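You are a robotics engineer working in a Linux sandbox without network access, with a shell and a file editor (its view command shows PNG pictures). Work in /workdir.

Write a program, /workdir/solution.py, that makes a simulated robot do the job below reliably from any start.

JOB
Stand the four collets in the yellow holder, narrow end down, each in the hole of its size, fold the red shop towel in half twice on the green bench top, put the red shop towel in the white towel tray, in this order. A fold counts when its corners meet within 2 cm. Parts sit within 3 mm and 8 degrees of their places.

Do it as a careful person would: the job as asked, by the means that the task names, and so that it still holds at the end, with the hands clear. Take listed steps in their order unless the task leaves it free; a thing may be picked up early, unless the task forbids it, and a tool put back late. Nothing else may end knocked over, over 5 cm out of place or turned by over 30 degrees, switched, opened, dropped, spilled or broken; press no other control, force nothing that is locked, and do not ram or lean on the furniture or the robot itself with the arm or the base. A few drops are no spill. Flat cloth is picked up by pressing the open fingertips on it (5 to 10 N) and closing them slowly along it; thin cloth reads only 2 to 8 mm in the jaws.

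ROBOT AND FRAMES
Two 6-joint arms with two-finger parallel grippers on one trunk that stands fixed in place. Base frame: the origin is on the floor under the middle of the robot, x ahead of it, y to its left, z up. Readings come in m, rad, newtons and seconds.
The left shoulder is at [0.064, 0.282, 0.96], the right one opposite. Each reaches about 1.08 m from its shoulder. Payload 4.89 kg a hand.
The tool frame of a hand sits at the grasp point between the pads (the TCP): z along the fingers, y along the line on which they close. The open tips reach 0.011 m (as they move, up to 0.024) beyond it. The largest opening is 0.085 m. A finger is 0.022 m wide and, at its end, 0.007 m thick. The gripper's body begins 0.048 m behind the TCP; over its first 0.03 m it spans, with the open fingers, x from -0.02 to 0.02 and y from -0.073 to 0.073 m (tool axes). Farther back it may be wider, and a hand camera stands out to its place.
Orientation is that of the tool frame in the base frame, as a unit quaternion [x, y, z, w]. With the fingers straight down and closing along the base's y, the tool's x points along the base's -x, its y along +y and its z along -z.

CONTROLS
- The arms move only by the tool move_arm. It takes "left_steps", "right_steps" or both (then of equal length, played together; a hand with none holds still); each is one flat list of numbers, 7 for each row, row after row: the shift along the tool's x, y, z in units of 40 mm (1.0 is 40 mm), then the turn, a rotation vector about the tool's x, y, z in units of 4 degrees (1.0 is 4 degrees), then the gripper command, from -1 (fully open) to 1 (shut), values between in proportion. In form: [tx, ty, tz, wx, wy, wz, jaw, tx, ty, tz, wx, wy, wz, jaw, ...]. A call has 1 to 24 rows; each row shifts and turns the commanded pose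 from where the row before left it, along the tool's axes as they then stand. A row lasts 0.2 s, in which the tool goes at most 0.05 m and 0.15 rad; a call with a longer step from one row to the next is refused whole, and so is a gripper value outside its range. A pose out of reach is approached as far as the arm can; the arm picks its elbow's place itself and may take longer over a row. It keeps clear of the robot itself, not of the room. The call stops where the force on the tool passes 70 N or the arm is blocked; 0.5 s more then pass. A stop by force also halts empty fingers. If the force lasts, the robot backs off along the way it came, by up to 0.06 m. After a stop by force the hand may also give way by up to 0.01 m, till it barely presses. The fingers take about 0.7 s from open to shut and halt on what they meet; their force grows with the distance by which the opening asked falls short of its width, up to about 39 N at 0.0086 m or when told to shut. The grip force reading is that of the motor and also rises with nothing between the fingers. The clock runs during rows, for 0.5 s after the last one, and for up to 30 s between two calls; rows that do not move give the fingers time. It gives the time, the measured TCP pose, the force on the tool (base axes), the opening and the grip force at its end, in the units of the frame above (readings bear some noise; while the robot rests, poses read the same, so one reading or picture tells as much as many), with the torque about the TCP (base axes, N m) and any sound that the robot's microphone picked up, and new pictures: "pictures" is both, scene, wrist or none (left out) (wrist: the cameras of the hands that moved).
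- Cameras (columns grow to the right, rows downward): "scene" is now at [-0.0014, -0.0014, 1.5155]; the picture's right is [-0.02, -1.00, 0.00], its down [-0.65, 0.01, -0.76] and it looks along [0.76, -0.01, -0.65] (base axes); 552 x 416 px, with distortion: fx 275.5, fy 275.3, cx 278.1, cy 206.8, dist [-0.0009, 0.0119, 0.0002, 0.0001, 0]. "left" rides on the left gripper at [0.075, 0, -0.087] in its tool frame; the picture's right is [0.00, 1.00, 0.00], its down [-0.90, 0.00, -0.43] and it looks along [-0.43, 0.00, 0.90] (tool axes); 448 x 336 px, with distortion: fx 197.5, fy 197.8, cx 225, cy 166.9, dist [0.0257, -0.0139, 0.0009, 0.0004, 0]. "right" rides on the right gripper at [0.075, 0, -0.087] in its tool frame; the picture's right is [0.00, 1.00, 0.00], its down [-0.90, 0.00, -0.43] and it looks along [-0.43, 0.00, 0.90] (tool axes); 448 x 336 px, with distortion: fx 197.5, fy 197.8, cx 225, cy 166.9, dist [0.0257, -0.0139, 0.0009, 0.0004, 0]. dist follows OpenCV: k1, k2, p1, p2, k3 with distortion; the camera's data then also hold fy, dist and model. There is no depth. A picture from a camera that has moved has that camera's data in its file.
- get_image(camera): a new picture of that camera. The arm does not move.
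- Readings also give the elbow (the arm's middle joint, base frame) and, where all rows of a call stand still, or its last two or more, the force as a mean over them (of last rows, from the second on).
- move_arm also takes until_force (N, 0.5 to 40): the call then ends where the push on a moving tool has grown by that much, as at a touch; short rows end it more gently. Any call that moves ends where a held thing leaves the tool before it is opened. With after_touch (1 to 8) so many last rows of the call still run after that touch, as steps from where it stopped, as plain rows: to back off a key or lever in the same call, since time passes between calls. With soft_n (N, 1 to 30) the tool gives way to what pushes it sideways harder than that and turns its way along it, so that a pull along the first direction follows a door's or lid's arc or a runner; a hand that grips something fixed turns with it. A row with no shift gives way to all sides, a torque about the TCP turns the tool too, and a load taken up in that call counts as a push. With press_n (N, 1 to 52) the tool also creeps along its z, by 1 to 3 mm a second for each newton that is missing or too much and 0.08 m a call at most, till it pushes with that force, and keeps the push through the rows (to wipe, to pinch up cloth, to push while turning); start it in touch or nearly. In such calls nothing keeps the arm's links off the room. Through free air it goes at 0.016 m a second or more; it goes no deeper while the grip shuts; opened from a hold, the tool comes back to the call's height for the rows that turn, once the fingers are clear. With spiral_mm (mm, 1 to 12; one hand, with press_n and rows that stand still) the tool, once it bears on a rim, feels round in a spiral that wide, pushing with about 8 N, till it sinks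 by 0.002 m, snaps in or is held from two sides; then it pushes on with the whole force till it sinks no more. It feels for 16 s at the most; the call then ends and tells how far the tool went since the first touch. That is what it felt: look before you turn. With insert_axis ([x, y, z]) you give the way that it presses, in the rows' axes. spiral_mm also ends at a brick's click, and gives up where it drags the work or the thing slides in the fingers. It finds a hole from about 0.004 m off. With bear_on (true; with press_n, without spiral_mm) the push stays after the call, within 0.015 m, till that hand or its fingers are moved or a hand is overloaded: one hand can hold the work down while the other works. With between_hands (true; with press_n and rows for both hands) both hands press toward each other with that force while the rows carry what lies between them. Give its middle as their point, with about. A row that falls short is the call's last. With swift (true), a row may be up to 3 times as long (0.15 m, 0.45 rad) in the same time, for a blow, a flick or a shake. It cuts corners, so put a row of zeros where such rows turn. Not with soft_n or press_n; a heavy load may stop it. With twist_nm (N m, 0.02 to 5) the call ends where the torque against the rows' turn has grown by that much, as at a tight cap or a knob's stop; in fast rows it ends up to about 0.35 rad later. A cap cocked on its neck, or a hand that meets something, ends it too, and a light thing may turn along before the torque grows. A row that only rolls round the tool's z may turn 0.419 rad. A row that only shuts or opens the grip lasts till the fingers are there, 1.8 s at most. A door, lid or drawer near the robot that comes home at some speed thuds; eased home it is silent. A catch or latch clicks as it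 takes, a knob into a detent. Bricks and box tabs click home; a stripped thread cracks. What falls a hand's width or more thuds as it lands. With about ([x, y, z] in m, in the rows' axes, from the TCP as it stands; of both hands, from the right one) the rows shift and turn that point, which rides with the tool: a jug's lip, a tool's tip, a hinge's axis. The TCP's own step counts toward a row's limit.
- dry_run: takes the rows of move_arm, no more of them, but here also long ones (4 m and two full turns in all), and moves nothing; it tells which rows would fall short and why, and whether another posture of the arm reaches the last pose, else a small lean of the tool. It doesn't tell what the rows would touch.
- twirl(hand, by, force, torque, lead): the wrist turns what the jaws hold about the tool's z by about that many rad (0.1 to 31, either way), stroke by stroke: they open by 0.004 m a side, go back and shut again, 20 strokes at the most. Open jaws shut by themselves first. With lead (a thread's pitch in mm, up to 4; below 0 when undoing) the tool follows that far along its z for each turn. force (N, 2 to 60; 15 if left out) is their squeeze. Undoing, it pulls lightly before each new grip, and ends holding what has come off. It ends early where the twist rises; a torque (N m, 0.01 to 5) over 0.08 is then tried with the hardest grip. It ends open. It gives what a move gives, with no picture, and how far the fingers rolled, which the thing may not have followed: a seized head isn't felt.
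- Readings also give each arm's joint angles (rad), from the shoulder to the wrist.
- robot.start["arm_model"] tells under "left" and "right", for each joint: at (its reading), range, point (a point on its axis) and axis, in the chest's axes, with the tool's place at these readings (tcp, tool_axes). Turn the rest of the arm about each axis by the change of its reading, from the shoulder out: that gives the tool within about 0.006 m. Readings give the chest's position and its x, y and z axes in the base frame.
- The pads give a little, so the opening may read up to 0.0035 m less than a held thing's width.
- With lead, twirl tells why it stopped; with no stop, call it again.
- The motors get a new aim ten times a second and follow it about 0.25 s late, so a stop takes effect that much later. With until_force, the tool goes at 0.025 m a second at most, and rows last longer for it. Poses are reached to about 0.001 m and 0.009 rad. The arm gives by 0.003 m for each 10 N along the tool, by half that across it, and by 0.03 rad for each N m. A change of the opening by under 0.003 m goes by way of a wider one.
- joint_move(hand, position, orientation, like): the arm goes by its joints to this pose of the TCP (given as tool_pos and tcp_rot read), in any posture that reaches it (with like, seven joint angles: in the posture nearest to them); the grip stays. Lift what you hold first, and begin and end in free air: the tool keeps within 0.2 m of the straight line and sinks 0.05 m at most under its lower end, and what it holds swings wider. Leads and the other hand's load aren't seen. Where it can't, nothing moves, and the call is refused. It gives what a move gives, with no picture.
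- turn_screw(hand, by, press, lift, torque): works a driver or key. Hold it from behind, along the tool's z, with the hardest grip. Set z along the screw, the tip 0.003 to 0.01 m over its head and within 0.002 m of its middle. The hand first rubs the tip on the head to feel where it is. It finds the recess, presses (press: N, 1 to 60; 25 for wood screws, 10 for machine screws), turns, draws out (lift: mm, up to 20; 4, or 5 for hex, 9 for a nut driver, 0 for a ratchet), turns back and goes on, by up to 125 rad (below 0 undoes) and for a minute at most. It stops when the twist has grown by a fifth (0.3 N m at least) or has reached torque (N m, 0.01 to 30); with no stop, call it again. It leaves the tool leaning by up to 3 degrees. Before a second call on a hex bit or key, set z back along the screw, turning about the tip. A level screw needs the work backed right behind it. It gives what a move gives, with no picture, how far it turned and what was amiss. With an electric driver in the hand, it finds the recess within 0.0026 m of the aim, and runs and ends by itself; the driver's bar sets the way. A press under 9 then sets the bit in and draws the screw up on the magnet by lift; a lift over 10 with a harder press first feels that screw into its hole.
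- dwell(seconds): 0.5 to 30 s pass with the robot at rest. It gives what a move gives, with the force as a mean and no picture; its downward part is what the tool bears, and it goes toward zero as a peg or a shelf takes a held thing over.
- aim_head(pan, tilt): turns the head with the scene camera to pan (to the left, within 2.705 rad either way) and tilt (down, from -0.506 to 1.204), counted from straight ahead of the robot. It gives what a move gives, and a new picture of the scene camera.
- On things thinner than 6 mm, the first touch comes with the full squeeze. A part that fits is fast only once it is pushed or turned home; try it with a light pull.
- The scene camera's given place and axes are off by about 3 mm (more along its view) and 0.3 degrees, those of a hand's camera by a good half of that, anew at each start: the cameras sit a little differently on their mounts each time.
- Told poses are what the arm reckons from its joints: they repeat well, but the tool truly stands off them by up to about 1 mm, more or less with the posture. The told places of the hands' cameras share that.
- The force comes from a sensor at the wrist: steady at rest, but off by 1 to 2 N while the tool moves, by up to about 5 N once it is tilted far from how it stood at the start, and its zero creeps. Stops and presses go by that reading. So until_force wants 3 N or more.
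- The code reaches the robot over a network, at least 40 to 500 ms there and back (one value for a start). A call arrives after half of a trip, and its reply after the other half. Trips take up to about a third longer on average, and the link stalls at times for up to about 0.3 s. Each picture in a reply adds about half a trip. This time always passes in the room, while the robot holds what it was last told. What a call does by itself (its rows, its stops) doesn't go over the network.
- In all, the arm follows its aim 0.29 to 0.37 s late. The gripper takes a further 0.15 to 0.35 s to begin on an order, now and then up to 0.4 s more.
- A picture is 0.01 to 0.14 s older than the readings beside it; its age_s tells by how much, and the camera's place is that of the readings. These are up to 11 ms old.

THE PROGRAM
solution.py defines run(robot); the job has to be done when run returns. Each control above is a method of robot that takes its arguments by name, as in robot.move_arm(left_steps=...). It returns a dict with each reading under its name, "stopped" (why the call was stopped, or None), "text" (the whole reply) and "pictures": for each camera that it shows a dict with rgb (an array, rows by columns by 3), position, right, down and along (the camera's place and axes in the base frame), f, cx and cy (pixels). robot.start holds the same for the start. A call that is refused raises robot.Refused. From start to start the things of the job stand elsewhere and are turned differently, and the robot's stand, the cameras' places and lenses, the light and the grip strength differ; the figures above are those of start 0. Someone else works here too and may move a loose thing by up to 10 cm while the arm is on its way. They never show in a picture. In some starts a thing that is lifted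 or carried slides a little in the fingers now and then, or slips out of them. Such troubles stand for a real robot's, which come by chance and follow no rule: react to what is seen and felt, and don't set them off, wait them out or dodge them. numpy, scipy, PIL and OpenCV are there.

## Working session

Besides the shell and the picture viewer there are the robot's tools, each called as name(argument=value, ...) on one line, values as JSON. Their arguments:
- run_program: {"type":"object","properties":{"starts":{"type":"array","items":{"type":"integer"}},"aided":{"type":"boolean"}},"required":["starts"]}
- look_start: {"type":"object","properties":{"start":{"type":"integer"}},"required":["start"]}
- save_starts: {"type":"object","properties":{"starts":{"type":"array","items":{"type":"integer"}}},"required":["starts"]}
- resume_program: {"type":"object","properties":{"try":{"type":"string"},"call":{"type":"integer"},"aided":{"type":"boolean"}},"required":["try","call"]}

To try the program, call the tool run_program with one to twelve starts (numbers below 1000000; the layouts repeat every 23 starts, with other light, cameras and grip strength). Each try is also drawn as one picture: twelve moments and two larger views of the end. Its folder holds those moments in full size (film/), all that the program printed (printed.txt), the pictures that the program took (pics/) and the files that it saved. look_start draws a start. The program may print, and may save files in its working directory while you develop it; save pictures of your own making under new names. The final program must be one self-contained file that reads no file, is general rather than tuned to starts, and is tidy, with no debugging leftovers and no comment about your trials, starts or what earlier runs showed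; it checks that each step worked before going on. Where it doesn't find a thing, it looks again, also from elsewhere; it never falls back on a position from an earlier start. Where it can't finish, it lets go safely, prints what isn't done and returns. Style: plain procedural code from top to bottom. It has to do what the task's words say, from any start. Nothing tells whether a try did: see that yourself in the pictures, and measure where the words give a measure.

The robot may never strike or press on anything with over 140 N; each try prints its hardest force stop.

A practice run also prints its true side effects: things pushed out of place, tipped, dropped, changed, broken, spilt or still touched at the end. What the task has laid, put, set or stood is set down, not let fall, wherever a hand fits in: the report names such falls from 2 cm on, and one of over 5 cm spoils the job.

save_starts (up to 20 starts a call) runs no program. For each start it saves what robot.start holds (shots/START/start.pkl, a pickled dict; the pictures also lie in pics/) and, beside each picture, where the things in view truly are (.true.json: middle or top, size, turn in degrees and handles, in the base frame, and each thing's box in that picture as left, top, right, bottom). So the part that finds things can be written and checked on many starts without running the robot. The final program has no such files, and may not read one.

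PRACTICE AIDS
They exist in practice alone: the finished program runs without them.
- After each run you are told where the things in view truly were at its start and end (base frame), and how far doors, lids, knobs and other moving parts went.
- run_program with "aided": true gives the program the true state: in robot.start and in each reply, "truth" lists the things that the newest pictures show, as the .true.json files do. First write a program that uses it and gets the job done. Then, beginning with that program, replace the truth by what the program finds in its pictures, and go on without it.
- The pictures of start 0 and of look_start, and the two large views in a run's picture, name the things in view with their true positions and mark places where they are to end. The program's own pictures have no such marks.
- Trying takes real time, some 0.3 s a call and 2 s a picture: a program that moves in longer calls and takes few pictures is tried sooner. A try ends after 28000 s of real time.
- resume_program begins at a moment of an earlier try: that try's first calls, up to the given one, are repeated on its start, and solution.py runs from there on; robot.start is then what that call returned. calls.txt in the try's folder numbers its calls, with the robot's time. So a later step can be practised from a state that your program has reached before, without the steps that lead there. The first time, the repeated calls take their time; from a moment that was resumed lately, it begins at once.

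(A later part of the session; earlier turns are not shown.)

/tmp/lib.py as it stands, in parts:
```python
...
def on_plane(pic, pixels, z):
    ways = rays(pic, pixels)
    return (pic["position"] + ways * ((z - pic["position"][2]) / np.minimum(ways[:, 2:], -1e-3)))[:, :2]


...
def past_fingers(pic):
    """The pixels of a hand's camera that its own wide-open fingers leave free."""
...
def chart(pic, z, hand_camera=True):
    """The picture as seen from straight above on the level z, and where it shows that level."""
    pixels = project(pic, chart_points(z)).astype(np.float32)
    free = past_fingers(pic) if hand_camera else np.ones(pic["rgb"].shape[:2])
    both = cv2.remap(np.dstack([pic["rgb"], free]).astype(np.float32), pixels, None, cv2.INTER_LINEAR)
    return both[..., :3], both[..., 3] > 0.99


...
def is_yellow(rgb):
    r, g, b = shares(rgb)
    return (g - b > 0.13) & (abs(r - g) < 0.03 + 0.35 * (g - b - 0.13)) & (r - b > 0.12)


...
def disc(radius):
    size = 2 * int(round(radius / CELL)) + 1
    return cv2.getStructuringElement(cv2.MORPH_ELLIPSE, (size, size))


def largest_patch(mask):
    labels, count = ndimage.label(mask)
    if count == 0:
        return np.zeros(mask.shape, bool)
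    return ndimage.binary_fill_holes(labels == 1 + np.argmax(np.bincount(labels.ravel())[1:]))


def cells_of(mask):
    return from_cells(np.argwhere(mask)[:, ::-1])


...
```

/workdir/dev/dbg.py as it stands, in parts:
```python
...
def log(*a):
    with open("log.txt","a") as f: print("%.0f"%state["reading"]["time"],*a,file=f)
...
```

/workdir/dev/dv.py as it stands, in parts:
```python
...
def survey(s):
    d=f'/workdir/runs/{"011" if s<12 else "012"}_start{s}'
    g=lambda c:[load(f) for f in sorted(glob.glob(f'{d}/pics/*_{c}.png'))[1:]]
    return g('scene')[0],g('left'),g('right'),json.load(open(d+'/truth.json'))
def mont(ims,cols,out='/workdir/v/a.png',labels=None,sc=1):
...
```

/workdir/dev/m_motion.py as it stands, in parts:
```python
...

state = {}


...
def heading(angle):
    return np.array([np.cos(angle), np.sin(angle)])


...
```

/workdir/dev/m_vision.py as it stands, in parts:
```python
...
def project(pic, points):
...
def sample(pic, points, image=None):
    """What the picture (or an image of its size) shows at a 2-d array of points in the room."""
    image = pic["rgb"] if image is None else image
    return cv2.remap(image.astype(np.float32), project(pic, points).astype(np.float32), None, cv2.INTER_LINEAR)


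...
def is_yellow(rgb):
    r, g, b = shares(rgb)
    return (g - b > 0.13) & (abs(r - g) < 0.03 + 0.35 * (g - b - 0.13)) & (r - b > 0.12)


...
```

```bash
cd /workdir; cat dev/dv.py dev/mock.py dev/ovs.py dev/mont.py dev/stack.py; ls runs | tr '\n' ' '; ls shots/0 shots/0/pics; cat shots/0/pics/*scene*.true.json | head -c 3000; nproc; free -g
```

```text
import cv2, json, glob, numpy as np, os
np.set_printoptions(precision=4, suppress=True, linewidth=160)
def load(f):
    d=json.load(open(f[:-4]+'.json'))
    d={k:(np.array(v,float) if isinstance(v,list) else v) for k,v in d.items()}
    d['rgb']=cv2.imread(f)[:,:,::-1].copy(); d['file']=f
    return d
def survey(s):
    d=f'/workdir/runs/{"011" if s<12 else "012"}_start{s}'
    g=lambda c:[load(f) for f in sorted(glob.glob(f'{d}/pics/*_{c}.png'))[1:]]
    return g('scene')[0],g('left'),g('right'),json.load(open(d+'/truth.json'))
def mont(ims,cols,out='/workdir/v/a.png',labels=None,sc=1):
    ims=[cv2.resize(i,None,fx=sc,fy=sc,interpolation=cv2.INTER_AREA if sc<1 else cv2.INTER_CUBIC) for i in ims]
    ims=[np.dstack([i]*3) if i.ndim==2 else i for i in ims]
    H=max(i.shape[0] for i in ims); W=max(i.shape[1] for i in ims)
    rows=-(-len(ims)//cols); M=np.zeros((rows*H,cols*W,3),np.uint8)
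    for k,im in enumerate(ims):
        M[k//cols*H:k//cols*H+im.shape[0],k%cols*W:k%cols*W+im.shape[1]]=im[:,:,::-1]
        cv2.putText(M,str(labels[k] if labels else k),(k%cols*W+2,k//cols*H+13),0,0.45,(255,0,255),1)
    cv2.imwrite(out,M)
# kinematic stand-in for the robot: catches typos and unreachable rows
import sys, pickle, json, os, numpy as np, cv2
from scipy.spatial.transform import Rotation as Ro
S=int(sys.argv[1]) if len(sys.argv)>1 else 0
G={}; exec(open('/workdir/solution.py').read(),G)
os.makedirs('/tmp/mock',exist_ok=True); os.chdir('/tmp/mock'); open('log.txt','w').close()
class Refused(Exception): pass
class Robot:
    Refused=Refused
    def __init__(s):
        s.start=pickle.load(open(f'/workdir/shots/{S}/start.pkl','rb'))
        d=json.load(open(f'/workdir/shots/{S}/pics/000_scene.true.json'))
        s.start['truth']=[t for v in d.values() if isinstance(v,list) for t in v]
        T=json.load(open(f'/workdir/runs/{"011" if S<12 else "012"}_start{S}/truth.json')); s.start['truth']=list(T.values()) if isinstance(T,dict) else T
        s.r=dict(s.start); s.n=0
        s.y=[t for t in s.start['truth'] if 'bench' in t['name']][0]['top'][1]+0.07
    def pic(s,h):
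        p=dict(s.start['pictures'][h])
        if h!='scene':
            R=Ro.from_quat(s.r[h+'_tcp_rot']).as_matrix()
            p.update(position=np.array(s.r[h+'_tool_pos'])+R@[0.075,0,-0.087],right=R[:,1],down=R@[-0.903,0,-0.43],along=R@[-0.43,0,0.903])
            u,v=np.meshgrid(np.arange(448),np.arange(336)); xy=G['on_plane'](p,np.dstack([u,v]),0.741).reshape(336,448,2)
            m=(abs(xy[...,0]-0.84)<0.2)&(abs(xy[...,1]-s.y)<0.137)
            p['rgb']=np.where(m[...,None],[200,60,50],[90,160,110]).astype(np.uint8)
        return p
    def get_image(s,camera): return {'pictures':{camera:s.pic(camera)},'truth':s.start['truth']}
    def dwell(s,seconds): s.r=dict(s.r,time=s.r['time']+seconds); return s.r
    def aim_head(s,pan,tilt): return dict(s.r,pictures={'scene':s.pic('scene')})
    def move_arm(s,**k):
        r=dict(s.r); s.n+=1; r['stopped']=None; hs=[h for h in('left','right') if h+'_steps' in k]
        rows={h:np.array(k[h+'_steps']).reshape(-1,7) for h in hs}; n=len(rows[hs[0]]); assert n<=24 and all(len(v)==n for v in rows.values())
        bad={}
        for i in range(n):
            for h in hs:
                row=rows[h][i]; assert np.linalg.norm(row[:3])*0.04<=0.05 and np.linalg.norm(row[3:6])*np.radians(4)<=0.15,row
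                R=Ro.from_quat(r[h+'_tcp_rot']); r[h+'_tool_pos']=np.array(r[h+'_tool_pos'])+R.apply(row[:3]*0.04)
                r[h+'_tcp_rot']=(R*Ro.from_rotvec(row[3:6]*np.radians(4))).as_quat(); r[h+'_grip_width']=max(0.002,(1-row[6])*0.0425)
            Q={}
            for h in ('left','right'):
                R=Ro.from_quat(r[h+'_tcp_rot']).as_matrix(); Q[h]=G['pose_from'](np.array(r[h+'_tool_pos'])+0.024*R[:,2],R)
                for name,v in (('reach',G['arm_joints'](h,Q[h])[4]-0.004),('room',G['headroom'](h,Q[h])-0.004)):
                    if v<0: bad[h+name]=(round(v,3),Q[h].round(2))
            if G['gap_between'](Q)<0.005: bad['gap']=(round(G['gap_between'](Q),3),Q)
        if bad: print('call',s.n,bad)
        if 'until_force' in k: r['stopped']='touch'
        r['time']+=n*0.2+0.7; s.r=r
        r['pictures']={h:s.pic(h) for h in hs+['scene']} if 'pictures' in k else {}
        return r
rb=Robot(); G['run'](rb); print('calls',rb.n,'time',rb.r['time']); print(open('log.txt').read()[:int(sys.argv[2]) if len(sys.argv)>2 else 1500])
import sys; sys.path.insert(0,'/workdir/dev')
from dv import *
# ovs.py scale run [run...] : one row a try
rows=[]
for r in sys.argv[2:]:
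    for d in sorted(glob.glob(f'/workdir/runs/{r}*' if '_' not in r else f'/workdir/runs/{r}'),key=lambda d:int(d.split('start')[-1])):
        rows.append((d.split('start')[-1],sorted(glob.glob(d+'/ov_*.png'))))
n=max(len(f) for _,f in rows); ims=[];lab=[]
cols=min(n,int(2000/(360*float(sys.argv[1]))))
for s,fs in rows:
    for k in range(-(-len(fs)//cols)*cols):
        ims.append(cv2.imread(fs[k])[:,:,::-1] if k<len(fs) else np.zeros((8,8,3),np.uint8)); lab.append(s+' '+os.path.basename(fs[k])[3:-4] if k<len(fs) else '')
mont(ims,cols,labels=lab,sc=float(sys.argv[1]))
import sys, cv2, numpy as np, os
# usage: mont.py out cols scale files...
out, cols, sc = sys.argv[1], int(sys.argv[2]), float(sys.argv[3])
ims=[]
for f in sys.argv[4:]:
    im=cv2.imread(f); im=cv2.resize(im,None,fx=sc,fy=sc,interpolation=cv2.INTER_CUBIC if sc>1 else cv2.INTER_AREA)
    cv2.putText(im,os.path.basename(f)[:-4],(2,14),0,0.5,(255,0,255),1); ims.append(im)
H=max(i.shape[0] for i in ims); W=max(i.shape[1] for i in ims)
rows=-(-len(ims)//cols); M=np.zeros((rows*H,cols*W,3),np.uint8)
for k,im in enumerate(ims): M[k//cols*H:k//cols*H+im.shape[0],k%cols*W:k%cols*W+im.shape[1]]=im
cv2.imwrite(out,M)
import sys, cv2, numpy as np
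ims=[cv2.imread(f) for f in sys.argv[1:]]; W=max(i.shape[1] for i in ims)
cv2.imwrite('/workdir/v/a.png',np.vstack([np.pad(i,((0,0),(0,W-i.shape[1]),(0,0))) for i in ims]))
002_start1 004_start0 005_start0 006_start1 006_start14 006_start15 006_start5 007_start1 007_start14 008_start0 009_start17 010_start0 010_start17 010_start18 010_start9 011_start0 011_start1 011_start10 011_start11 011_start2 011_start3 011_start4 011_start5 011_start6 011_start7 011_start8 011_start9 012_start12 012_start13 012_start14 012_start15 012_start16 012_start17 012_start18 012_start19 012_start20 012_start21 012_start22 013_start13 013_start15 013_start17 014_start13 015_start13 016_start13 017_start13 018_start13 019_start13 020_start1 020_start11 020_start15 020_start17 020_start20 020_start9 021_start9 022_start17 023_start17 024_start17 025_start17 026_start17 shots/0:
pics
start.pkl

shots/0/pics:
000_left.json
000_left.png
000_left.true.json
000_right.json
000_right.png
000_right.true.json
000_scene.json
000_scene.png
000_scene.true.json
{"time_s": 0.0, "things": [{"name": "large collet", "centre": [0.672, 0.079, 0.763], "size": [0.041, 0.041, 0.046], "yaw": 126.0, "tilt": 0, "foot_top_z": [0.74, 0.786], "box": [247, 237, 258, 252]}, {"name": "medium collet", "centre": [0.766, 0.313, 0.76], "size": [0.033, 0.033, 0.04], "yaw": 34.0, "tilt": 0, "foot_top_z": [0.74, 0.78], "box": [188, 221, 198, 233]}, {"name": "small collet", "centre": [0.831, 0.218, 0.757], "size": [0.026, 0.026, 0.034], "yaw": -157.0, "tilt": 0, "foot_top_z": [0.74, 0.774], "box": [217, 212, 223, 220]}, {"name": "tiny collet", "centre": [0.978, 0.296, 0.756], "size": [0.021, 0.021, 0.032], "yaw": 134.0, "tilt": 0, "foot_top_z": [0.74, 0.771], "box": [205, 191, 210, 198]}, {"name": "red shop towel", "centre": [0.849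, -0.184, 0.755], "corners": [[0.79, -0.248, 0.758], [0.932, -0.284, 0.773], [0.907, -0.073, 0.76], [0.773, -0.032, 0.741]], "top_z": 0.79, "own_corners": [[0.825, -0.226, 0.741], [0.932, -0.284, 0.773], [0.964, -0.197, 0.741], [0.773, -0.032, 0.741]], "lies_open": 0.32, "box": [282, 196, 343, 230]}, {"name": "green bench top", "top": [0.97, -0.15, 0.74], "size": [1.38, 0.7], "yaw": -90.0}]}2
               total        used        free      shared  buff/cache   available
Mem:               3           0           3           0           0           3
Swap:              0           0           0
```

View /workdir/start0/pics/000_scene.png

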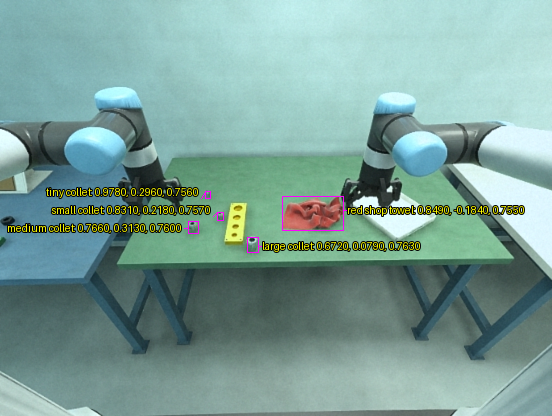

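```bash
cd /workdir; cat > /tmp/a.py <<'E'
import sys; sys.path.insert(0,'/workdir/dev')
from dv import *
ims=[];lab=[]
for s in (0,3,7,12):
    sc,L,R,T=survey(s)
    for p in L: ims.append(p['rgb']); lab.append(f"{s} {p['position'].round(2)}")
mont(ims,3,labels=lab,sc=1.2)
for s in range(23):
    sc,L,R,T=survey(s)
    print(s,T['green bench top']['top'],[T[k+' collet']['centre'][:2] for k in ('large','medium','small','tiny')])
E
python3 /tmp/a.py
```

```text
0 [0.97, -0.15, 0.74] [[0.672, 0.079], [0.766, 0.313], [0.831, 0.218], [0.978, 0.296]]
1 [0.97, -0.05, 0.74] [[0.742, 0.373], [0.937, 0.158], [0.744, 0.462], [0.67, 0.219]]
2 [0.97, -0.1, 0.74] [[0.735, 0.329], [0.792, 0.28], [0.981, 0.243], [0.68, 0.241]]
3 [0.97, 0.0, 0.74] [[0.64, 0.268], [0.68, 0.47], [0.866, 0.35], [0.781, 0.49]]
4 [0.97, -0.05, 0.74] [[0.953, 0.338], [0.664, 0.223], [0.686, 0.345], [0.783, 0.457]]
5 [0.97, -0.05, 0.74] [[0.929, 0.417], [0.966, 0.35], [0.701, 0.311], [0.849, 0.327]]
6 [0.97, 0.05, 0.74] [[0.862, 0.478], [1.032, 0.371], [0.884, 0.402], [0.652, 0.474]]
7 [0.97, -0.05, 0.74] [[0.839, 0.341], [0.758, 0.455], [0.936, 0.439], [0.648, 0.172]]
8 [0.97, -0.15, 0.74] [[0.677, 0.367], [0.729, 0.215], [0.808, 0.223], [0.957, 0.249]]
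9 [0.97, 0.05, 0.74] [[0.827, 0.424], [0.733, 0.582], [0.661, 0.385], [0.981, 0.372]]
10 [0.97, -0.1, 0.74] [[0.852, 0.279], [0.66, 0.256], [0.785, 0.278], [0.96, 0.277]]
11 [0.97, -0.05, 0.74] [[0.909, 0.33], [0.836, 0.376], [0.801, 0.317], [0.668, 0.4]]
12 [0.97, -0.05, 0.74] [[0.751, 0.486], [0.882, 0.31], [0.829, 0.375], [0.848, 0.181]]
13 [0.97, -0.1, 0.74] [[0.932, 0.243], [0.801, 0.274], [0.796, 0.355], [0.711, 0.323]]
14 [0.97, -0.1, 0.74] [[0.679, 0.345], [0.937, 0.264], [0.834, 0.304], [0.715, 0.287]]
15 [0.97, 0.0, 0.74] [[0.915, 0.491], [0.908, 0.383], [0.717, 0.488], [0.848, 0.375]]
16 [0.97, -0.1, 0.74] [[0.874, 0.371], [0.708, 0.319], [0.753, 0.432], [0.846, 0.155]]
17 [0.97, -0.15, 0.74] [[0.753, 0.214], [0.768, 0.426], [0.858, 0.199], [0.953, 0.193]]
18 [0.97, 0.0, 0.74] [[0.757, 0.229], [0.926, 0.413], [0.778, 0.498], [0.732, 0.347]]
19 [0.97, 0.0, 0.74] [[0.978, 0.42], [0.668, 0.466], [0.754, 0.388], [0.965, 0.369]]
20 [0.97, -0.05, 0.74] [[0.794, 0.436], [0.756, 0.316], [0.894, 0.323], [0.693, 0.493]]
21 [0.97, -0.05, 0.74] [[0.811, 0.421], [0.709, 0.192], [0.751, 0.352], [0.842, 0.325]]
22 [0.97, -0.05, 0.74] [[0.685, 0.308], [0.917, 0.392], [0.947, 0.224], [0.797, 0.383]]
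```

View /workdir/v/a.png

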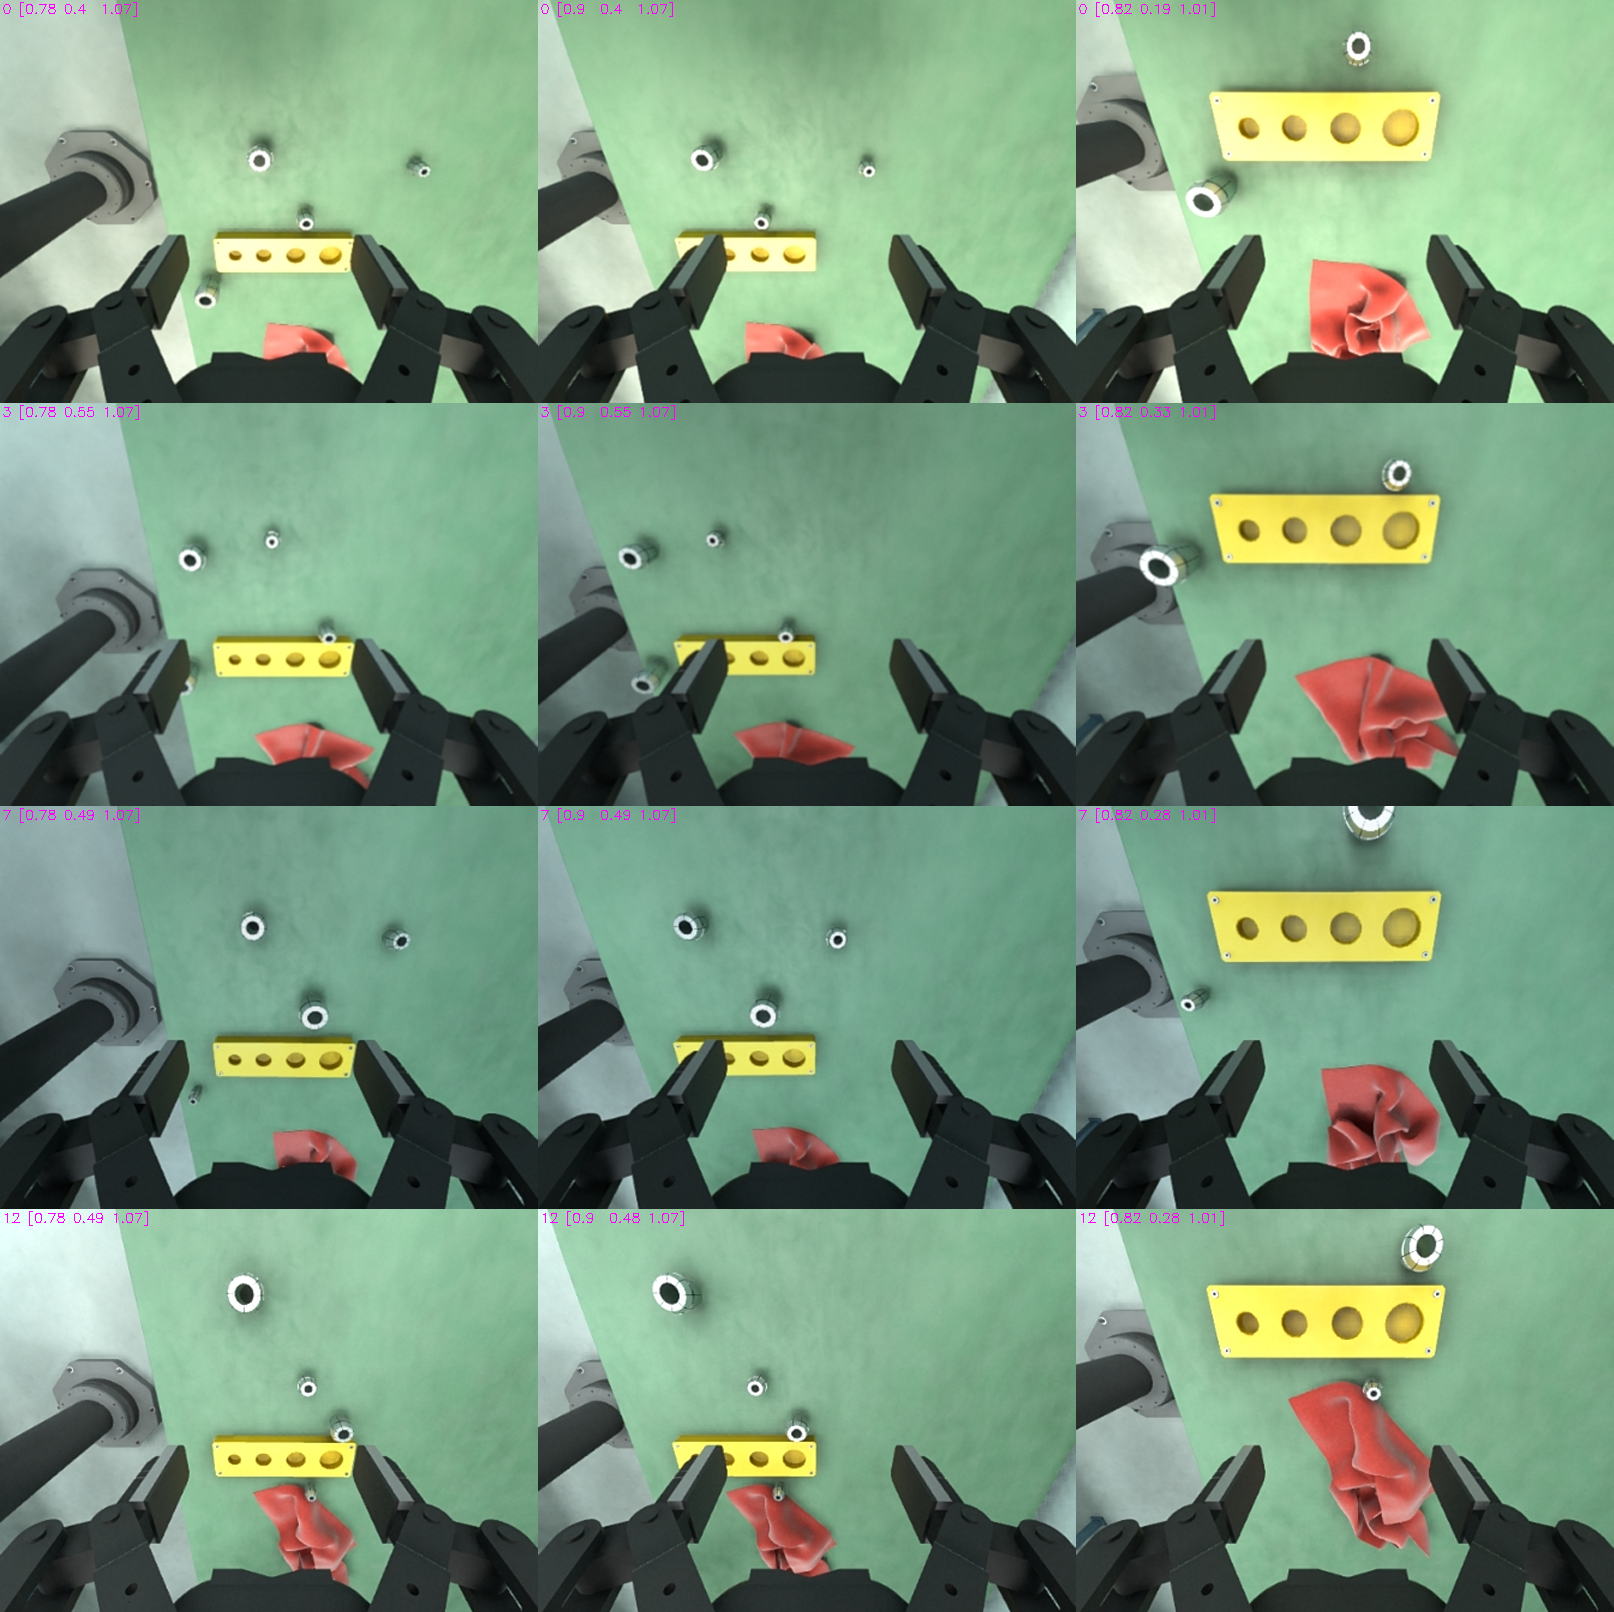

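```bash
cd /workdir; cat > /tmp/a.py <<'E'
import sys; sys.path.insert(0,'/workdir/dev')
from dv import *
exec(open('/workdir/dev/m_motion.py').read()+open('/workdir/dev/m_vision.py').read())
ims=[];lab=[]
for k in ('large','medium','small','tiny'):
  n=0
  for s in range(23):
    sc,L,R,T=survey(s)
    t=T[k+' collet']; top=np.r_[t['centre'][:2],t['foot_top_z'][1]]
    best=min(L,key=lambda p:np.linalg.norm(p['position']-top)+(0 if 15<project(p,top)[1]<190 else 1))
    g=np.mgrid[-60:60,-60:60]*0.0005
    P=np.dstack([top[0]-g[0],top[1]-g[1],np.full(g[0].shape,top[2])])
    ims.append(sample(best,P).astype(np.uint8)); lab.append(s)
  ims.append(ims[-1]*0); lab.append('')
mont(ims,12,labels=lab,sc=1.1)
E
python3 /tmp/a.py
```

```text
(no output)
```

View /workdir/v/a.png

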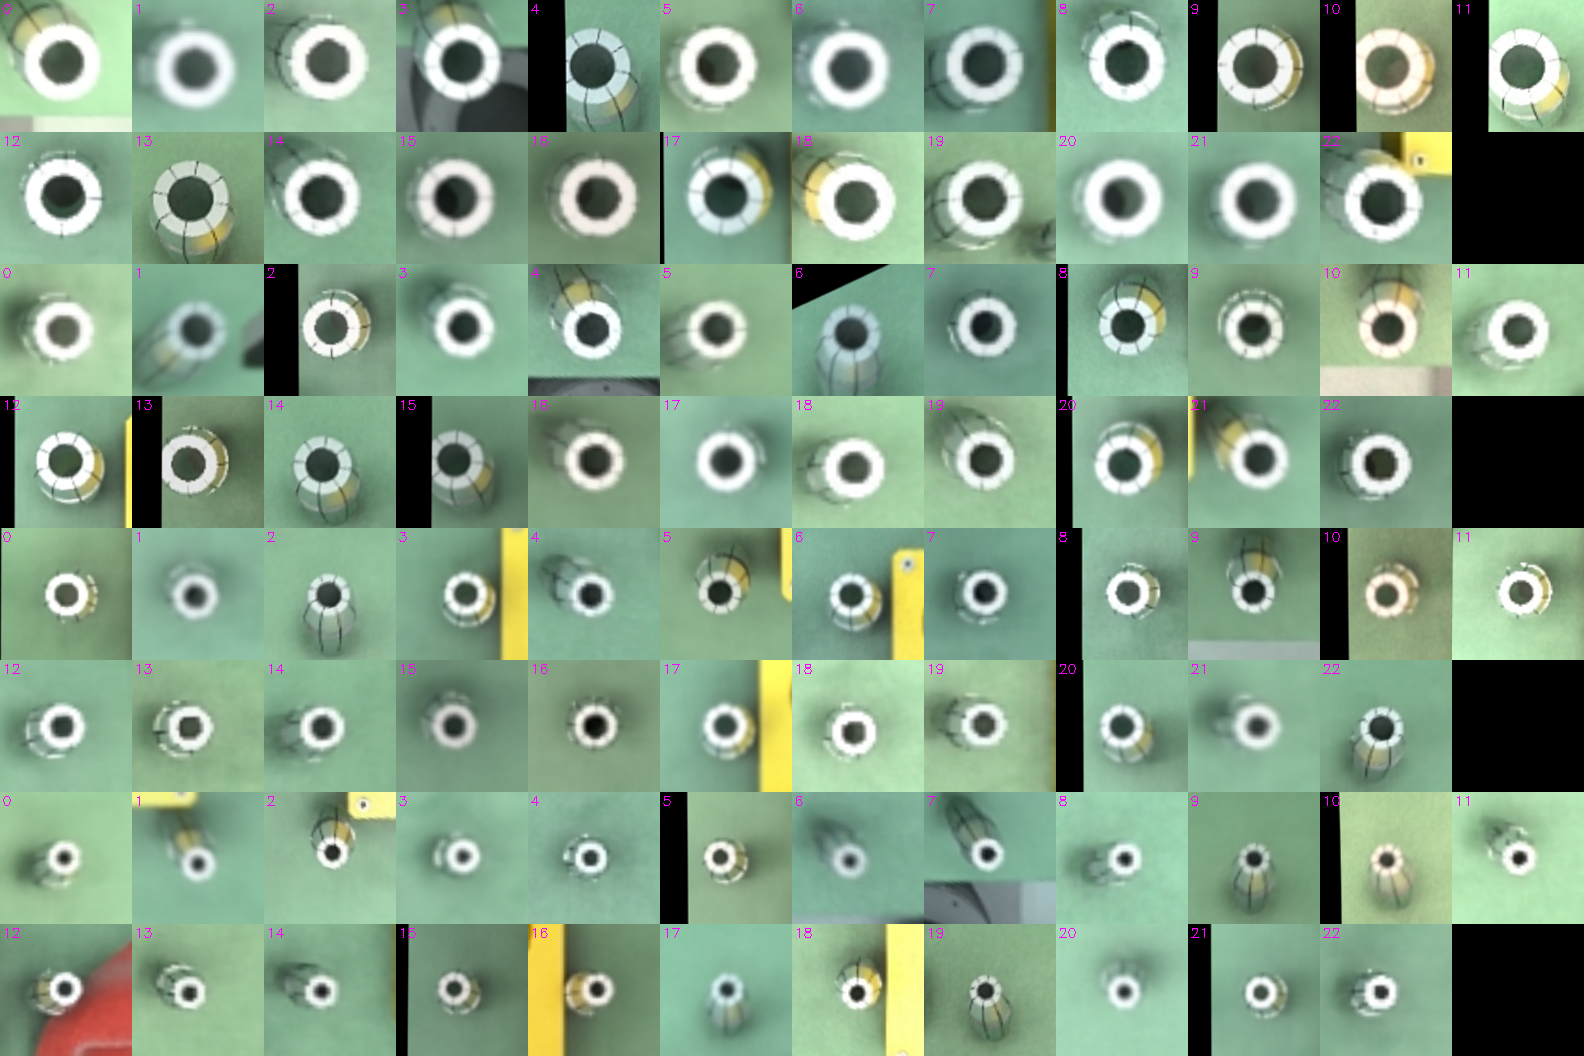

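```bash
cd /workdir; cat > dev/m_parts.py <<'E'


# ---------------------------------------------------------------- seeing collets and holder

def lattice(half, step):
    marks = np.arange(-half, half + step / 2, step)
    return np.array([[x, y, 0] for x in marks for y in marks])


def rim_steps(pic, image, centres, radius):
    """For each centre, how much brighter the image is just outside a level circle than inside, all round."""
    soft = np.clip(np.linalg.norm(centres[0] - pic["position"]) / pic["f"], 0.001, 0.002)
    ways = np.c_[heading(np.arange(24) * np.pi / 12).T, np.zeros(24)]
    outer, inner = (sample(pic, centres[:, None] + (radius + side) * ways, image) for side in (soft, -soft))
    return outer - inner


def whiteness(pic):
    return np.log(pic["rgb"].min(2) + 25.0)


def fit_face(pic, image, kind, top, half=0.004):
    """The best match, near the top given, of a collet's bright face round its dark bore: score and place."""
    for grid in (lattice(half, 0.001), lattice(0.001, 0.0002)):
        bore = rim_steps(pic, image, top + grid, COLLETS[kind]["bore"] / 2)
        face = -rim_steps(pic, image, top + grid, COLLETS[kind]["face"] / 2)
        inside, outside = (steps.mean(1) - 0.7 * steps.std(1) for steps in (bore, face))
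        scores = np.minimum(inside + outside, 5 * np.minimum(inside, outside))
        top = top + grid[np.argmax(scores)]
    return scores.max(), top


def standing_collets(pic):
    """Score, kind and top of each collet that the picture shows upright on the bench."""
    image = whiteness(pic)
    pits = np.max([cv2.GaussianBlur(image, (0, 0), 1.6 * s) - cv2.GaussianBlur(image, (0, 0), s)
                   for s in (1.2, 2, 3.2, 5, 8)], 0) * past_fingers(pic)
    spots = np.argwhere((pits == ndimage.maximum_filter(pits, 9)) & (pits > 0.05))
    found = []
    for row, col in sorted(spots, key=lambda spot: -pits[tuple(spot)])[:25]:
        fits = []
        for kind, collet in COLLETS.items():
            z = state["bench"] + collet["length"]
            score, top = fit_face(pic, image, kind, np.r_[on_plane(pic, [col, row], z)[0], z], 0.003)
            fits.append((score, kind, top))
        found.append(max(fits, key=lambda fit: fit[0]))
    return sorted([fit for fit in found if fit[0] > 0.25], key=lambda fit: -fit[0])


def holes_in(pic, z):
    """Middle and radius of the four round holes in the holder's top at the level z, the smallest first."""
    colours, seen = chart(pic, z)
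    top = largest_patch(is_yellow(colours) & seen)
    centres = cells_of(cv2.erode(top.astype(np.uint8), disc(0.018)))
    if not 100 < len(centres) < 30000:
        return None
    centres = np.c_[centres, np.full(len(centres), z)]
    image, radii = np.log(pic["rgb"].sum(2) + 60.0), np.arange(0.008, 0.021, 0.0005)
    scores = np.array([np.percentile(rim_steps(pic, image, centres, radius), 20, 1) for radius in radii])
    holes = []
    for _ in COLLETS:
        size, index = np.unravel_index(np.argmax(scores), scores.shape)
        if scores[size, index] < 0.02:
            return None
        near = centres[index] + lattice(0.0014, 0.0002)
        fine = radii[size] + np.arange(-4, 5) * 0.0002
        fits = np.array([np.sqrt(np.maximum(rim_steps(pic, image, near, radius), 0)).mean(1) for radius in fine])
        best = np.unravel_index(np.argmax(fits), fits.shape)
        holes.append(np.r_[near[best[1]], fine[best[0]]])
        scores[:, np.linalg.norm(centres - centres[index], axis=1) < 0.025] = 0
    return np.array(sorted(holes, key=lambda hole: hole[3]))
E
python3 - <<'E'
s=open('/workdir/dev/m_motion.py').read()
s=s.replace('''state = {}
''','''COLLETS = {"tiny": {"width": 0.021, "length": 0.0315, "face": 0.015, "bore": 0.008},
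           "small": {"width": 0.026, "length": 0.034, "face": 0.02, "bore": 0.012},
           "medium": {"width": 0.033, "length": 0.04, "face": 0.0265, "bore": 0.016},
           "large": {"width": 0.041, "length": 0.046, "face": 0.034, "bore": 0.02}}

state = {}
''')
open('/workdir/dev/m_motion.py','w').write(s)
E
cat > /tmp/a.py <<'E'
import sys,time; sys.path.insert(0,'/workdir/dev')
from dv import *
exec(''.join(open(f'/workdir/dev/m_{k}.py').read() for k in ('motion','vision','parts')))
state['bench']=0.74
for s in range(23):
    sc,L,R,T=survey(s); out=[]; t0=time.time()
    for p in L[:2]:
        for sco,k,top in standing_collets(p):
            d=np.linalg.norm(top[:2]-T[k+' collet']['centre'][:2])
            out.append(f"{k[0]}{sco:.2f}"+("" if d<0.005 else f"!{top[:2].round(2)}"))
        out.append('|')
    t1=time.time()
    H=holes_in(L[2],0.76); H2=holes_in(L[0],0.76)
    print(s,' '.join(out),'%.1f'%(t1-t0), None if H is None else (H[:,0].round(3),(H[:,1]-T['green bench top']['top'][1]).round(3)[[0,3]],(2000*H[:,3]).round(1)), None if H2 is None or H is None else (1000*(H2-H).mean(0)[:2]).round(1))
E
python3 /tmp/a.py | sed 's/array//g'
```

```text
0 t1.21 s1.12 l0.99 m0.92 | t1.20 m1.19 s1.12 | 0.3 None None
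1 s0.96 l0.89 | l1.05 s0.97 m0.53 | 0.3 (([0.721, 0.767, 0.819, 0.875]), ([0.301, 0.301]), ([20.2, 25. , 30.4, 37. ])) [0.3 1. ]
2 t1.34 m1.26 l1.16 s1.13 | m1.46 s1.37 l1.36 t1.34 | 0.3 None None
3 m1.23 t1.08 s0.87 | m1.35 t1.14 s0.91 l0.88 | 0.3 (([0.724, 0.769, 0.82 , 0.876]), ([0.3  , 0.299]), ([20.6, 24.8, 30.8, 36.8])) [-0.7  2.2]
4 t1.69 s1.60 l1.25 m1.22 | t1.74 s1.71 l1.49 | 0.3 (([0.723, 0.768, 0.82 , 0.876]), ([0.302, 0.302]), ([21. , 25.4, 31. , 37. ])) [-0.4  0.4]
5 l1.22 s1.09 t1.07 m1.06 | l1.31 s1.22 m1.17 t1.09 | 0.3 (([0.723, 0.769, 0.82 , 0.876]), ([0.303, 0.304]), ([20.4, 25.2, 30.4, 36.6])) [-0.1  1.7]
6 l1.22 t0.99 s0.85 m0.74![1.03 0.38] | l1.16 t1.09 s0.98 | 0.3 (([0.721, 0.767, 0.819, 0.875]), ([0.304, 0.304]), ([20.4, 25. , 30.4, 37. ])) [-0.5  1.5]
7 l1.61 m1.56 s1.42 t0.58 | m1.73 s1.65 l1.57 | 0.3 (([0.724, 0.77 , 0.821, 0.876]), ([0.301, 0.301]), ([21. , 25.4, 31. , 37. ])) [-0.   2.3]
8 l1.63 m1.27 s1.21 t1.20 | l1.58 m1.50 s1.40 t1.32 | 0.3 None None
9 m1.42 l1.42 t0.85 | m1.51 l1.43 s1.13 t1.00 | 0.3 (([0.723, 0.769, 0.82 , 0.876]), ([0.301, 0.301]), ([20.6, 25. , 30.8, 36.6])) [-0.4  1.3]
10 l0.98 t0.71 s0.70 | l0.95 m0.87 s0.80 t0.65 | 0.3 (([0.724, 0.768, 0.82 , 0.875]), ([0.3, 0.3]), ([20. , 23.8, 30. , 36.2])) None
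11 t1.50 s1.33 l1.30 m1.22 | s1.43 l1.35 t1.20 m1.14 | 0.3 (([0.724, 0.769, 0.821, 0.876]), ([0.3, 0.3]), ([20.4, 24.6, 30. , 36.2])) [-1.2  1. ]
12 l1.66 s1.41 m1.29 t0.98 | l1.77 m1.55 s1.43 t1.16 | 0.4 (([0.723, 0.769, 0.82 , 0.876]), ([0.301, 0.301]), ([21. , 25. , 30.4, 37.4])) [-0.9 -1.5]
13 m1.54 t1.44 s1.37 | m1.74 t1.72 l1.70 s1.68 | 0.3 (([0.721, 0.767, 0.819, 0.875]), ([0.304, 0.304]), ([21.2, 26. , 31. , 37.2])) None
14 l1.65 t1.41 s1.38 m1.20![0.94 0.27] | l1.72 t1.55 m1.51 s1.42 | 0.3 (([0.723, 0.768, 0.82 , 0.875]), ([0.303, 0.304]), ([21. , 25.4, 31. , 37. ])) [-0.7  2.3]
15 l1.21 s1.16 m0.96 t0.88 | l1.38 s1.28 m1.13 t0.99 | 0.3 (([0.723, 0.769, 0.82 , 0.876]), ([0.304, 0.304]), ([20. , 24.6, 30.2, 37. ])) [-0.9  0.5]
16 s1.62 m1.44 l1.43 t0.42 | m1.54 s1.52 l1.45 t1.06 | 0.3 (([0.723, 0.768, 0.82 , 0.876]), ([0.299, 0.299]), ([20.4, 25. , 31. , 37. ])) None
17 m1.10 l0.86 s0.59 | m1.12 s0.60 t0.46 | 0.3 (([0.723, 0.769, 0.82 , 0.876]), ([0.301, 0.301]), ([19.8, 24.2, 30. , 36.4])) [-0.3  0.9]
18 m1.18 s1.14 l1.06 t0.92 | s1.41 t1.16 m1.07 | 0.3 None None
19 m1.47 l1.38 s1.25 t1.14 | m1.54 l1.52 s1.50 t1.43 | 0.3 (([0.723, 0.769, 0.82 , 0.876]), ([0.302, 0.302]), ([20.6, 25.6, 31. , 37.2])) None
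20 t1.05 l0.99 m0.89 s0.75 | l1.17 t1.12 s0.81 m0.81 | 0.3 (([0.721, 0.768, 0.819, 0.875]), ([0.3, 0.3]), ([20. , 24.8, 30.2, 36.4])) [0.1 0.9]
21 l1.15 t0.91 m0.90 s0.88 | l1.23 s1.09 t0.87 | 0.4 (([0.723, 0.768, 0.819, 0.874]), ([0.297, 0.299]), ([20.2, 24.4, 30.4, 36.2])) [0.5 2.6]
22 l1.68 m1.61 t1.57 | t1.83 l1.76 m1.68 s1.46 | 0.3 (([0.72 , 0.767, 0.819, 0.875]), ([0.303, 0.302]), ([21.4, 25.8, 30.6, 37.4])) [-0.9 -3.6]
```

```bash
cd /workdir; cat > /tmp/a.py <<'E'
import sys,time; sys.path.insert(0,'/workdir/dev')
from dv import *
exec(''.join(open(f'/workdir/dev/m_{k}.py').read() for k in ('motion','vision','parts')))
state['bench']=0.74
ims=[];lab=[]
for s in range(23):
    sc,L,R,T=survey(s); y=T['green bench top']['top'][1]+0.3
    row=[]
    for p in (sc,L[0],L[2]):
        g=np.mgrid[-50:50,-130:130]*0.001
        P=np.dstack([0.8+g[1],y-g[0],np.full(g[0].shape,0.76)])
        im=sample(p,P); row.append(np.median(im[28:34,60:200].reshape(-1,3),0).astype(int).tolist())
        row.append(np.median(im[0:6,60:200].reshape(-1,3),0).astype(int).tolist())
        if s in (0,2,8,18,10,13,16,19): ims+= [im.astype(np.uint8),is_yellow(im).astype(np.uint8)*255]; lab+=[s,'']
    print(s,row)
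mont(ims,6,labels=lab)
E
python3 /tmp/a.py | sed 's/array//g;s/, /,/g'
```

```text
0 [[229,247,111],[107,157,118],[254,254,200],[111,116,45],[254,254,118],[124,158,119]]
1 [[250,233,79],[123,158,109],[253,254,135],[133,146,82],[239,235,112],[118,157,132]]
2 [[254,231,84],[129,143,96],[254,252,166],[126,130,71],[253,246,127],[128,159,133]]
3 [[254,244,76],[117,162,128],[255,254,132],[126,151,111],[240,222,80],[107,143,116]]
4 [[251,235,82],[115,155,124],[248,250,118],[128,138,58],[248,240,106],[121,159,134]]
5 [[254,247,93],[120,160,122],[254,249,133],[151,148,43],[253,240,109],[126,156,121]]
6 [[228,208,54],[96,135,106],[253,244,95],[136,142,55],[246,231,90],[110,148,128]]
7 [[254,253,75],[110,159,132],[230,230,111],[84,93,47],[228,218,86],[96,135,115]]
8 [[254,249,114],[118,153,116],[254,254,186],[117,142,111],[254,253,122],[118,156,130]]
9 [[255,253,66],[117,155,111],[254,251,123],[125,143,78],[237,218,81],[104,134,104]]
10 [[254,253,120],[128,164,115],[254,246,178],[139,137,80],[254,251,114],[135,151,112]]
11 [[227,207,53],[87,115,80],[254,254,135],[139,161,93],[254,254,120],[166,206,158]]
12 [[241,225,85],[106,147,112],[255,254,120],[122,140,70],[254,246,93],[126,163,133]]
13 [[255,254,103],[131,167,115],[243,242,152],[117,118,33],[226,215,96],[106,134,101]]
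14 [[254,238,77],[113,153,118],[254,252,113],[133,130,35],[242,222,82],[109,143,115]]
15 [[233,212,60],[104,133,87],[223,209,86],[129,126,38],[229,210,82],[102,131,105]]
16 [[253,222,50],[112,139,92],[254,224,78],[105,118,68],[247,213,72],[116,143,111]]
17 [[205,187,46],[78,109,83],[254,253,101],[123,138,92],[249,234,82],[112,150,121]]
18 [[212,202,87],[110,136,93],[254,254,189],[161,167,76],[254,254,143],[158,194,152]]
19 [[254,254,139],[144,178,134],[245,251,188],[130,129,40],[225,212,97],[113,137,107]]
20 [[251,241,90],[112,151,119],[254,254,137],[134,159,111],[254,254,121],[128,166,138]]
21 [[229,229,75],[97,142,105],[252,251,134],[115,142,101],[253,243,104],[118,158,130]]
22 [[221,201,53],[121,143,83],[254,254,126],[114,129,82],[254,232,83],[113,149,120]]
```

View /workdir/v/a.png

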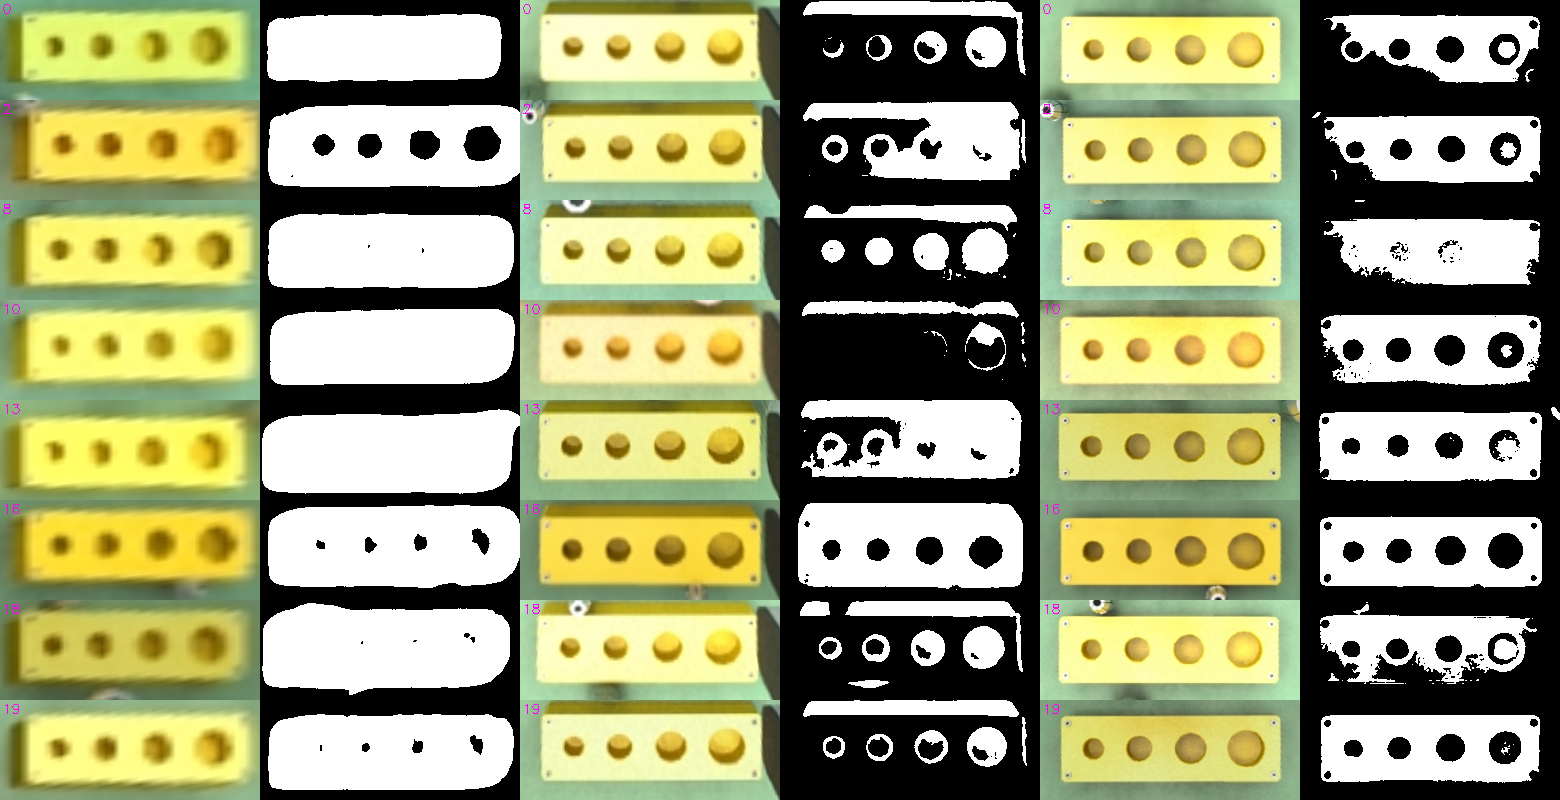

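```bash
cd /workdir; python3 - <<'E'
import re
s=open('dev/m_vision.py').read()
s=s.replace('''    return (g - b > 0.13) & (abs(r - g) < 0.03 + 0.35 * (g - b - 0.13)) & (r - b > 0.12)''','''    return (b < 0.72 * g) & (r > 0.88 * g) & (r < 1.4 * g) & (g > 0.3)''')
open('dev/m_vision.py','w').write(s)
E
cat > /tmp/a.py <<'E'
import sys,time,pickle; sys.path.insert(0,'/workdir/dev')
from dv import *
exec(''.join(open(f'/workdir/dev/m_{k}.py').read() for k in ('motion','vision','parts')))
state['bench']=0.74
ims=[];lab=[]
for s in range(23):
    sc,L,R,T=survey(s); y=T['green bench top']['top'][1]+0.3
    col,seen=chart(sc,0.76,False)
    m=largest_patch(is_yellow(col)); r=cv2.minAreaRect(cells_of(m).astype(np.float32))
    t=T['white towel tray']; c=np.array((t.get('top') or t.get('centre'))[:2])
    px=sample(sc,np.array([[[*c,0.744],[c[0]+0.25,c[1],0.74]]]))[0].astype(int).tolist()
    print(s,np.round(np.array(r[0])-[0.8,y],3),np.round(r[1],3),px,sample(R[2],np.array([[[*c,0.744]]]))[0].astype(int).tolist())
    if s%2==0: ims+=[cv2.resize(col.astype(np.uint8),None,fx=0.45,fy=0.45)[:,130:],cv2.resize(R[2]['rgb'],None,fx=0.67,fy=0.67)]; lab+=[s,'']
mont(ims,4,labels=lab)
E
python3 /tmp/a.py | sed 's/array//g;s/, /,/g'
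```

```text
0 [-0.006  0.003] [0.066 0.231] [[225,251,255],[122,182,143]] [[254,254,241]]
1 [0.004 0.004] [0.246 0.078] [[245,246,239],[102,148,116]] [[253,254,254]]
2 [0.006 0.004] [0.267 0.091] [[255,244,226],[128,152,115]] [[255,255,255]]
3 [-0.004  0.003] [0.083 0.242] [[252,253,252],[109,154,121]] [[199,207,193]]
4 [ 0.003 -0.003] [0.075 0.246] [[254,255,254],[105,148,117]] [[200,208,205]]
5 [-0.008 -0.002] [0.077 0.242] [[252,255,248],[118,161,124]] [[255,255,254]]
6 [0.006 0.004] [0.084 0.243] [[215,226,227],[86,130,108]] [[225,237,239]]
7 [-0.004  0.   ] [0.072 0.234] [[252,253,252],[104,162,135]] [[214,234,232]]
8 [ 0.001 -0.   ] [0.248 0.074] [[252,248,244],[137,184,144]] [[245,252,245]]
9 [-0.007  0.002] [0.081 0.241] [[254,253,253],[120,171,130]] [[223,224,206]]
10 [0.003 0.004] [0.246 0.076] [[253,252,253],[147,195,156]] [[248,250,233]]
11 [-0.01   0.004] [0.244 0.076] [[222,229,215],[87,127,95]] [[222,228,210]]
12 [-0.    -0.005] [0.247 0.092] [[233,235,220],[82,120,93]] [[237,244,244]]
13 [ 0.011 -0.002] [0.283 0.085] [[255,254,246],[131,173,121]] [[242,239,219]]
14 [-0.002  0.001] [0.24  0.073] [[249,253,243],[101,148,115]] [[229,242,232]]
15 [-0.008  0.005] [0.246 0.08 ] [[233,237,230],[97,140,111]] [[229,240,229]]
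16 [0.004 0.003] [0.254 0.084] [[249,245,225],[98,135,101]] [[253,253,254]]
17 [0.001 0.003] [0.082 0.241] [[201,213,204],[79,122,96]] [[209,231,232]]
18 [-0.004 -0.004] [0.102 0.249] [[214,212,207],[103,139,104]] [[254,254,227]]
19 [ 0.001 -0.001] [0.081 0.252] [[254,254,254],[126,164,125]] [[236,236,221]]
20 [-0.004 -0.005] [0.241 0.075] [[248,251,246],[106,153,121]] [[253,254,246]]
21 [0.002 0.   ] [0.236 0.075] [[234,249,247],[98,151,121]] [[255,255,250]]
22 [0.007 0.008] [0.247 0.076] [[236,245,238],[96,140,112]] [[255,250,233]]
```

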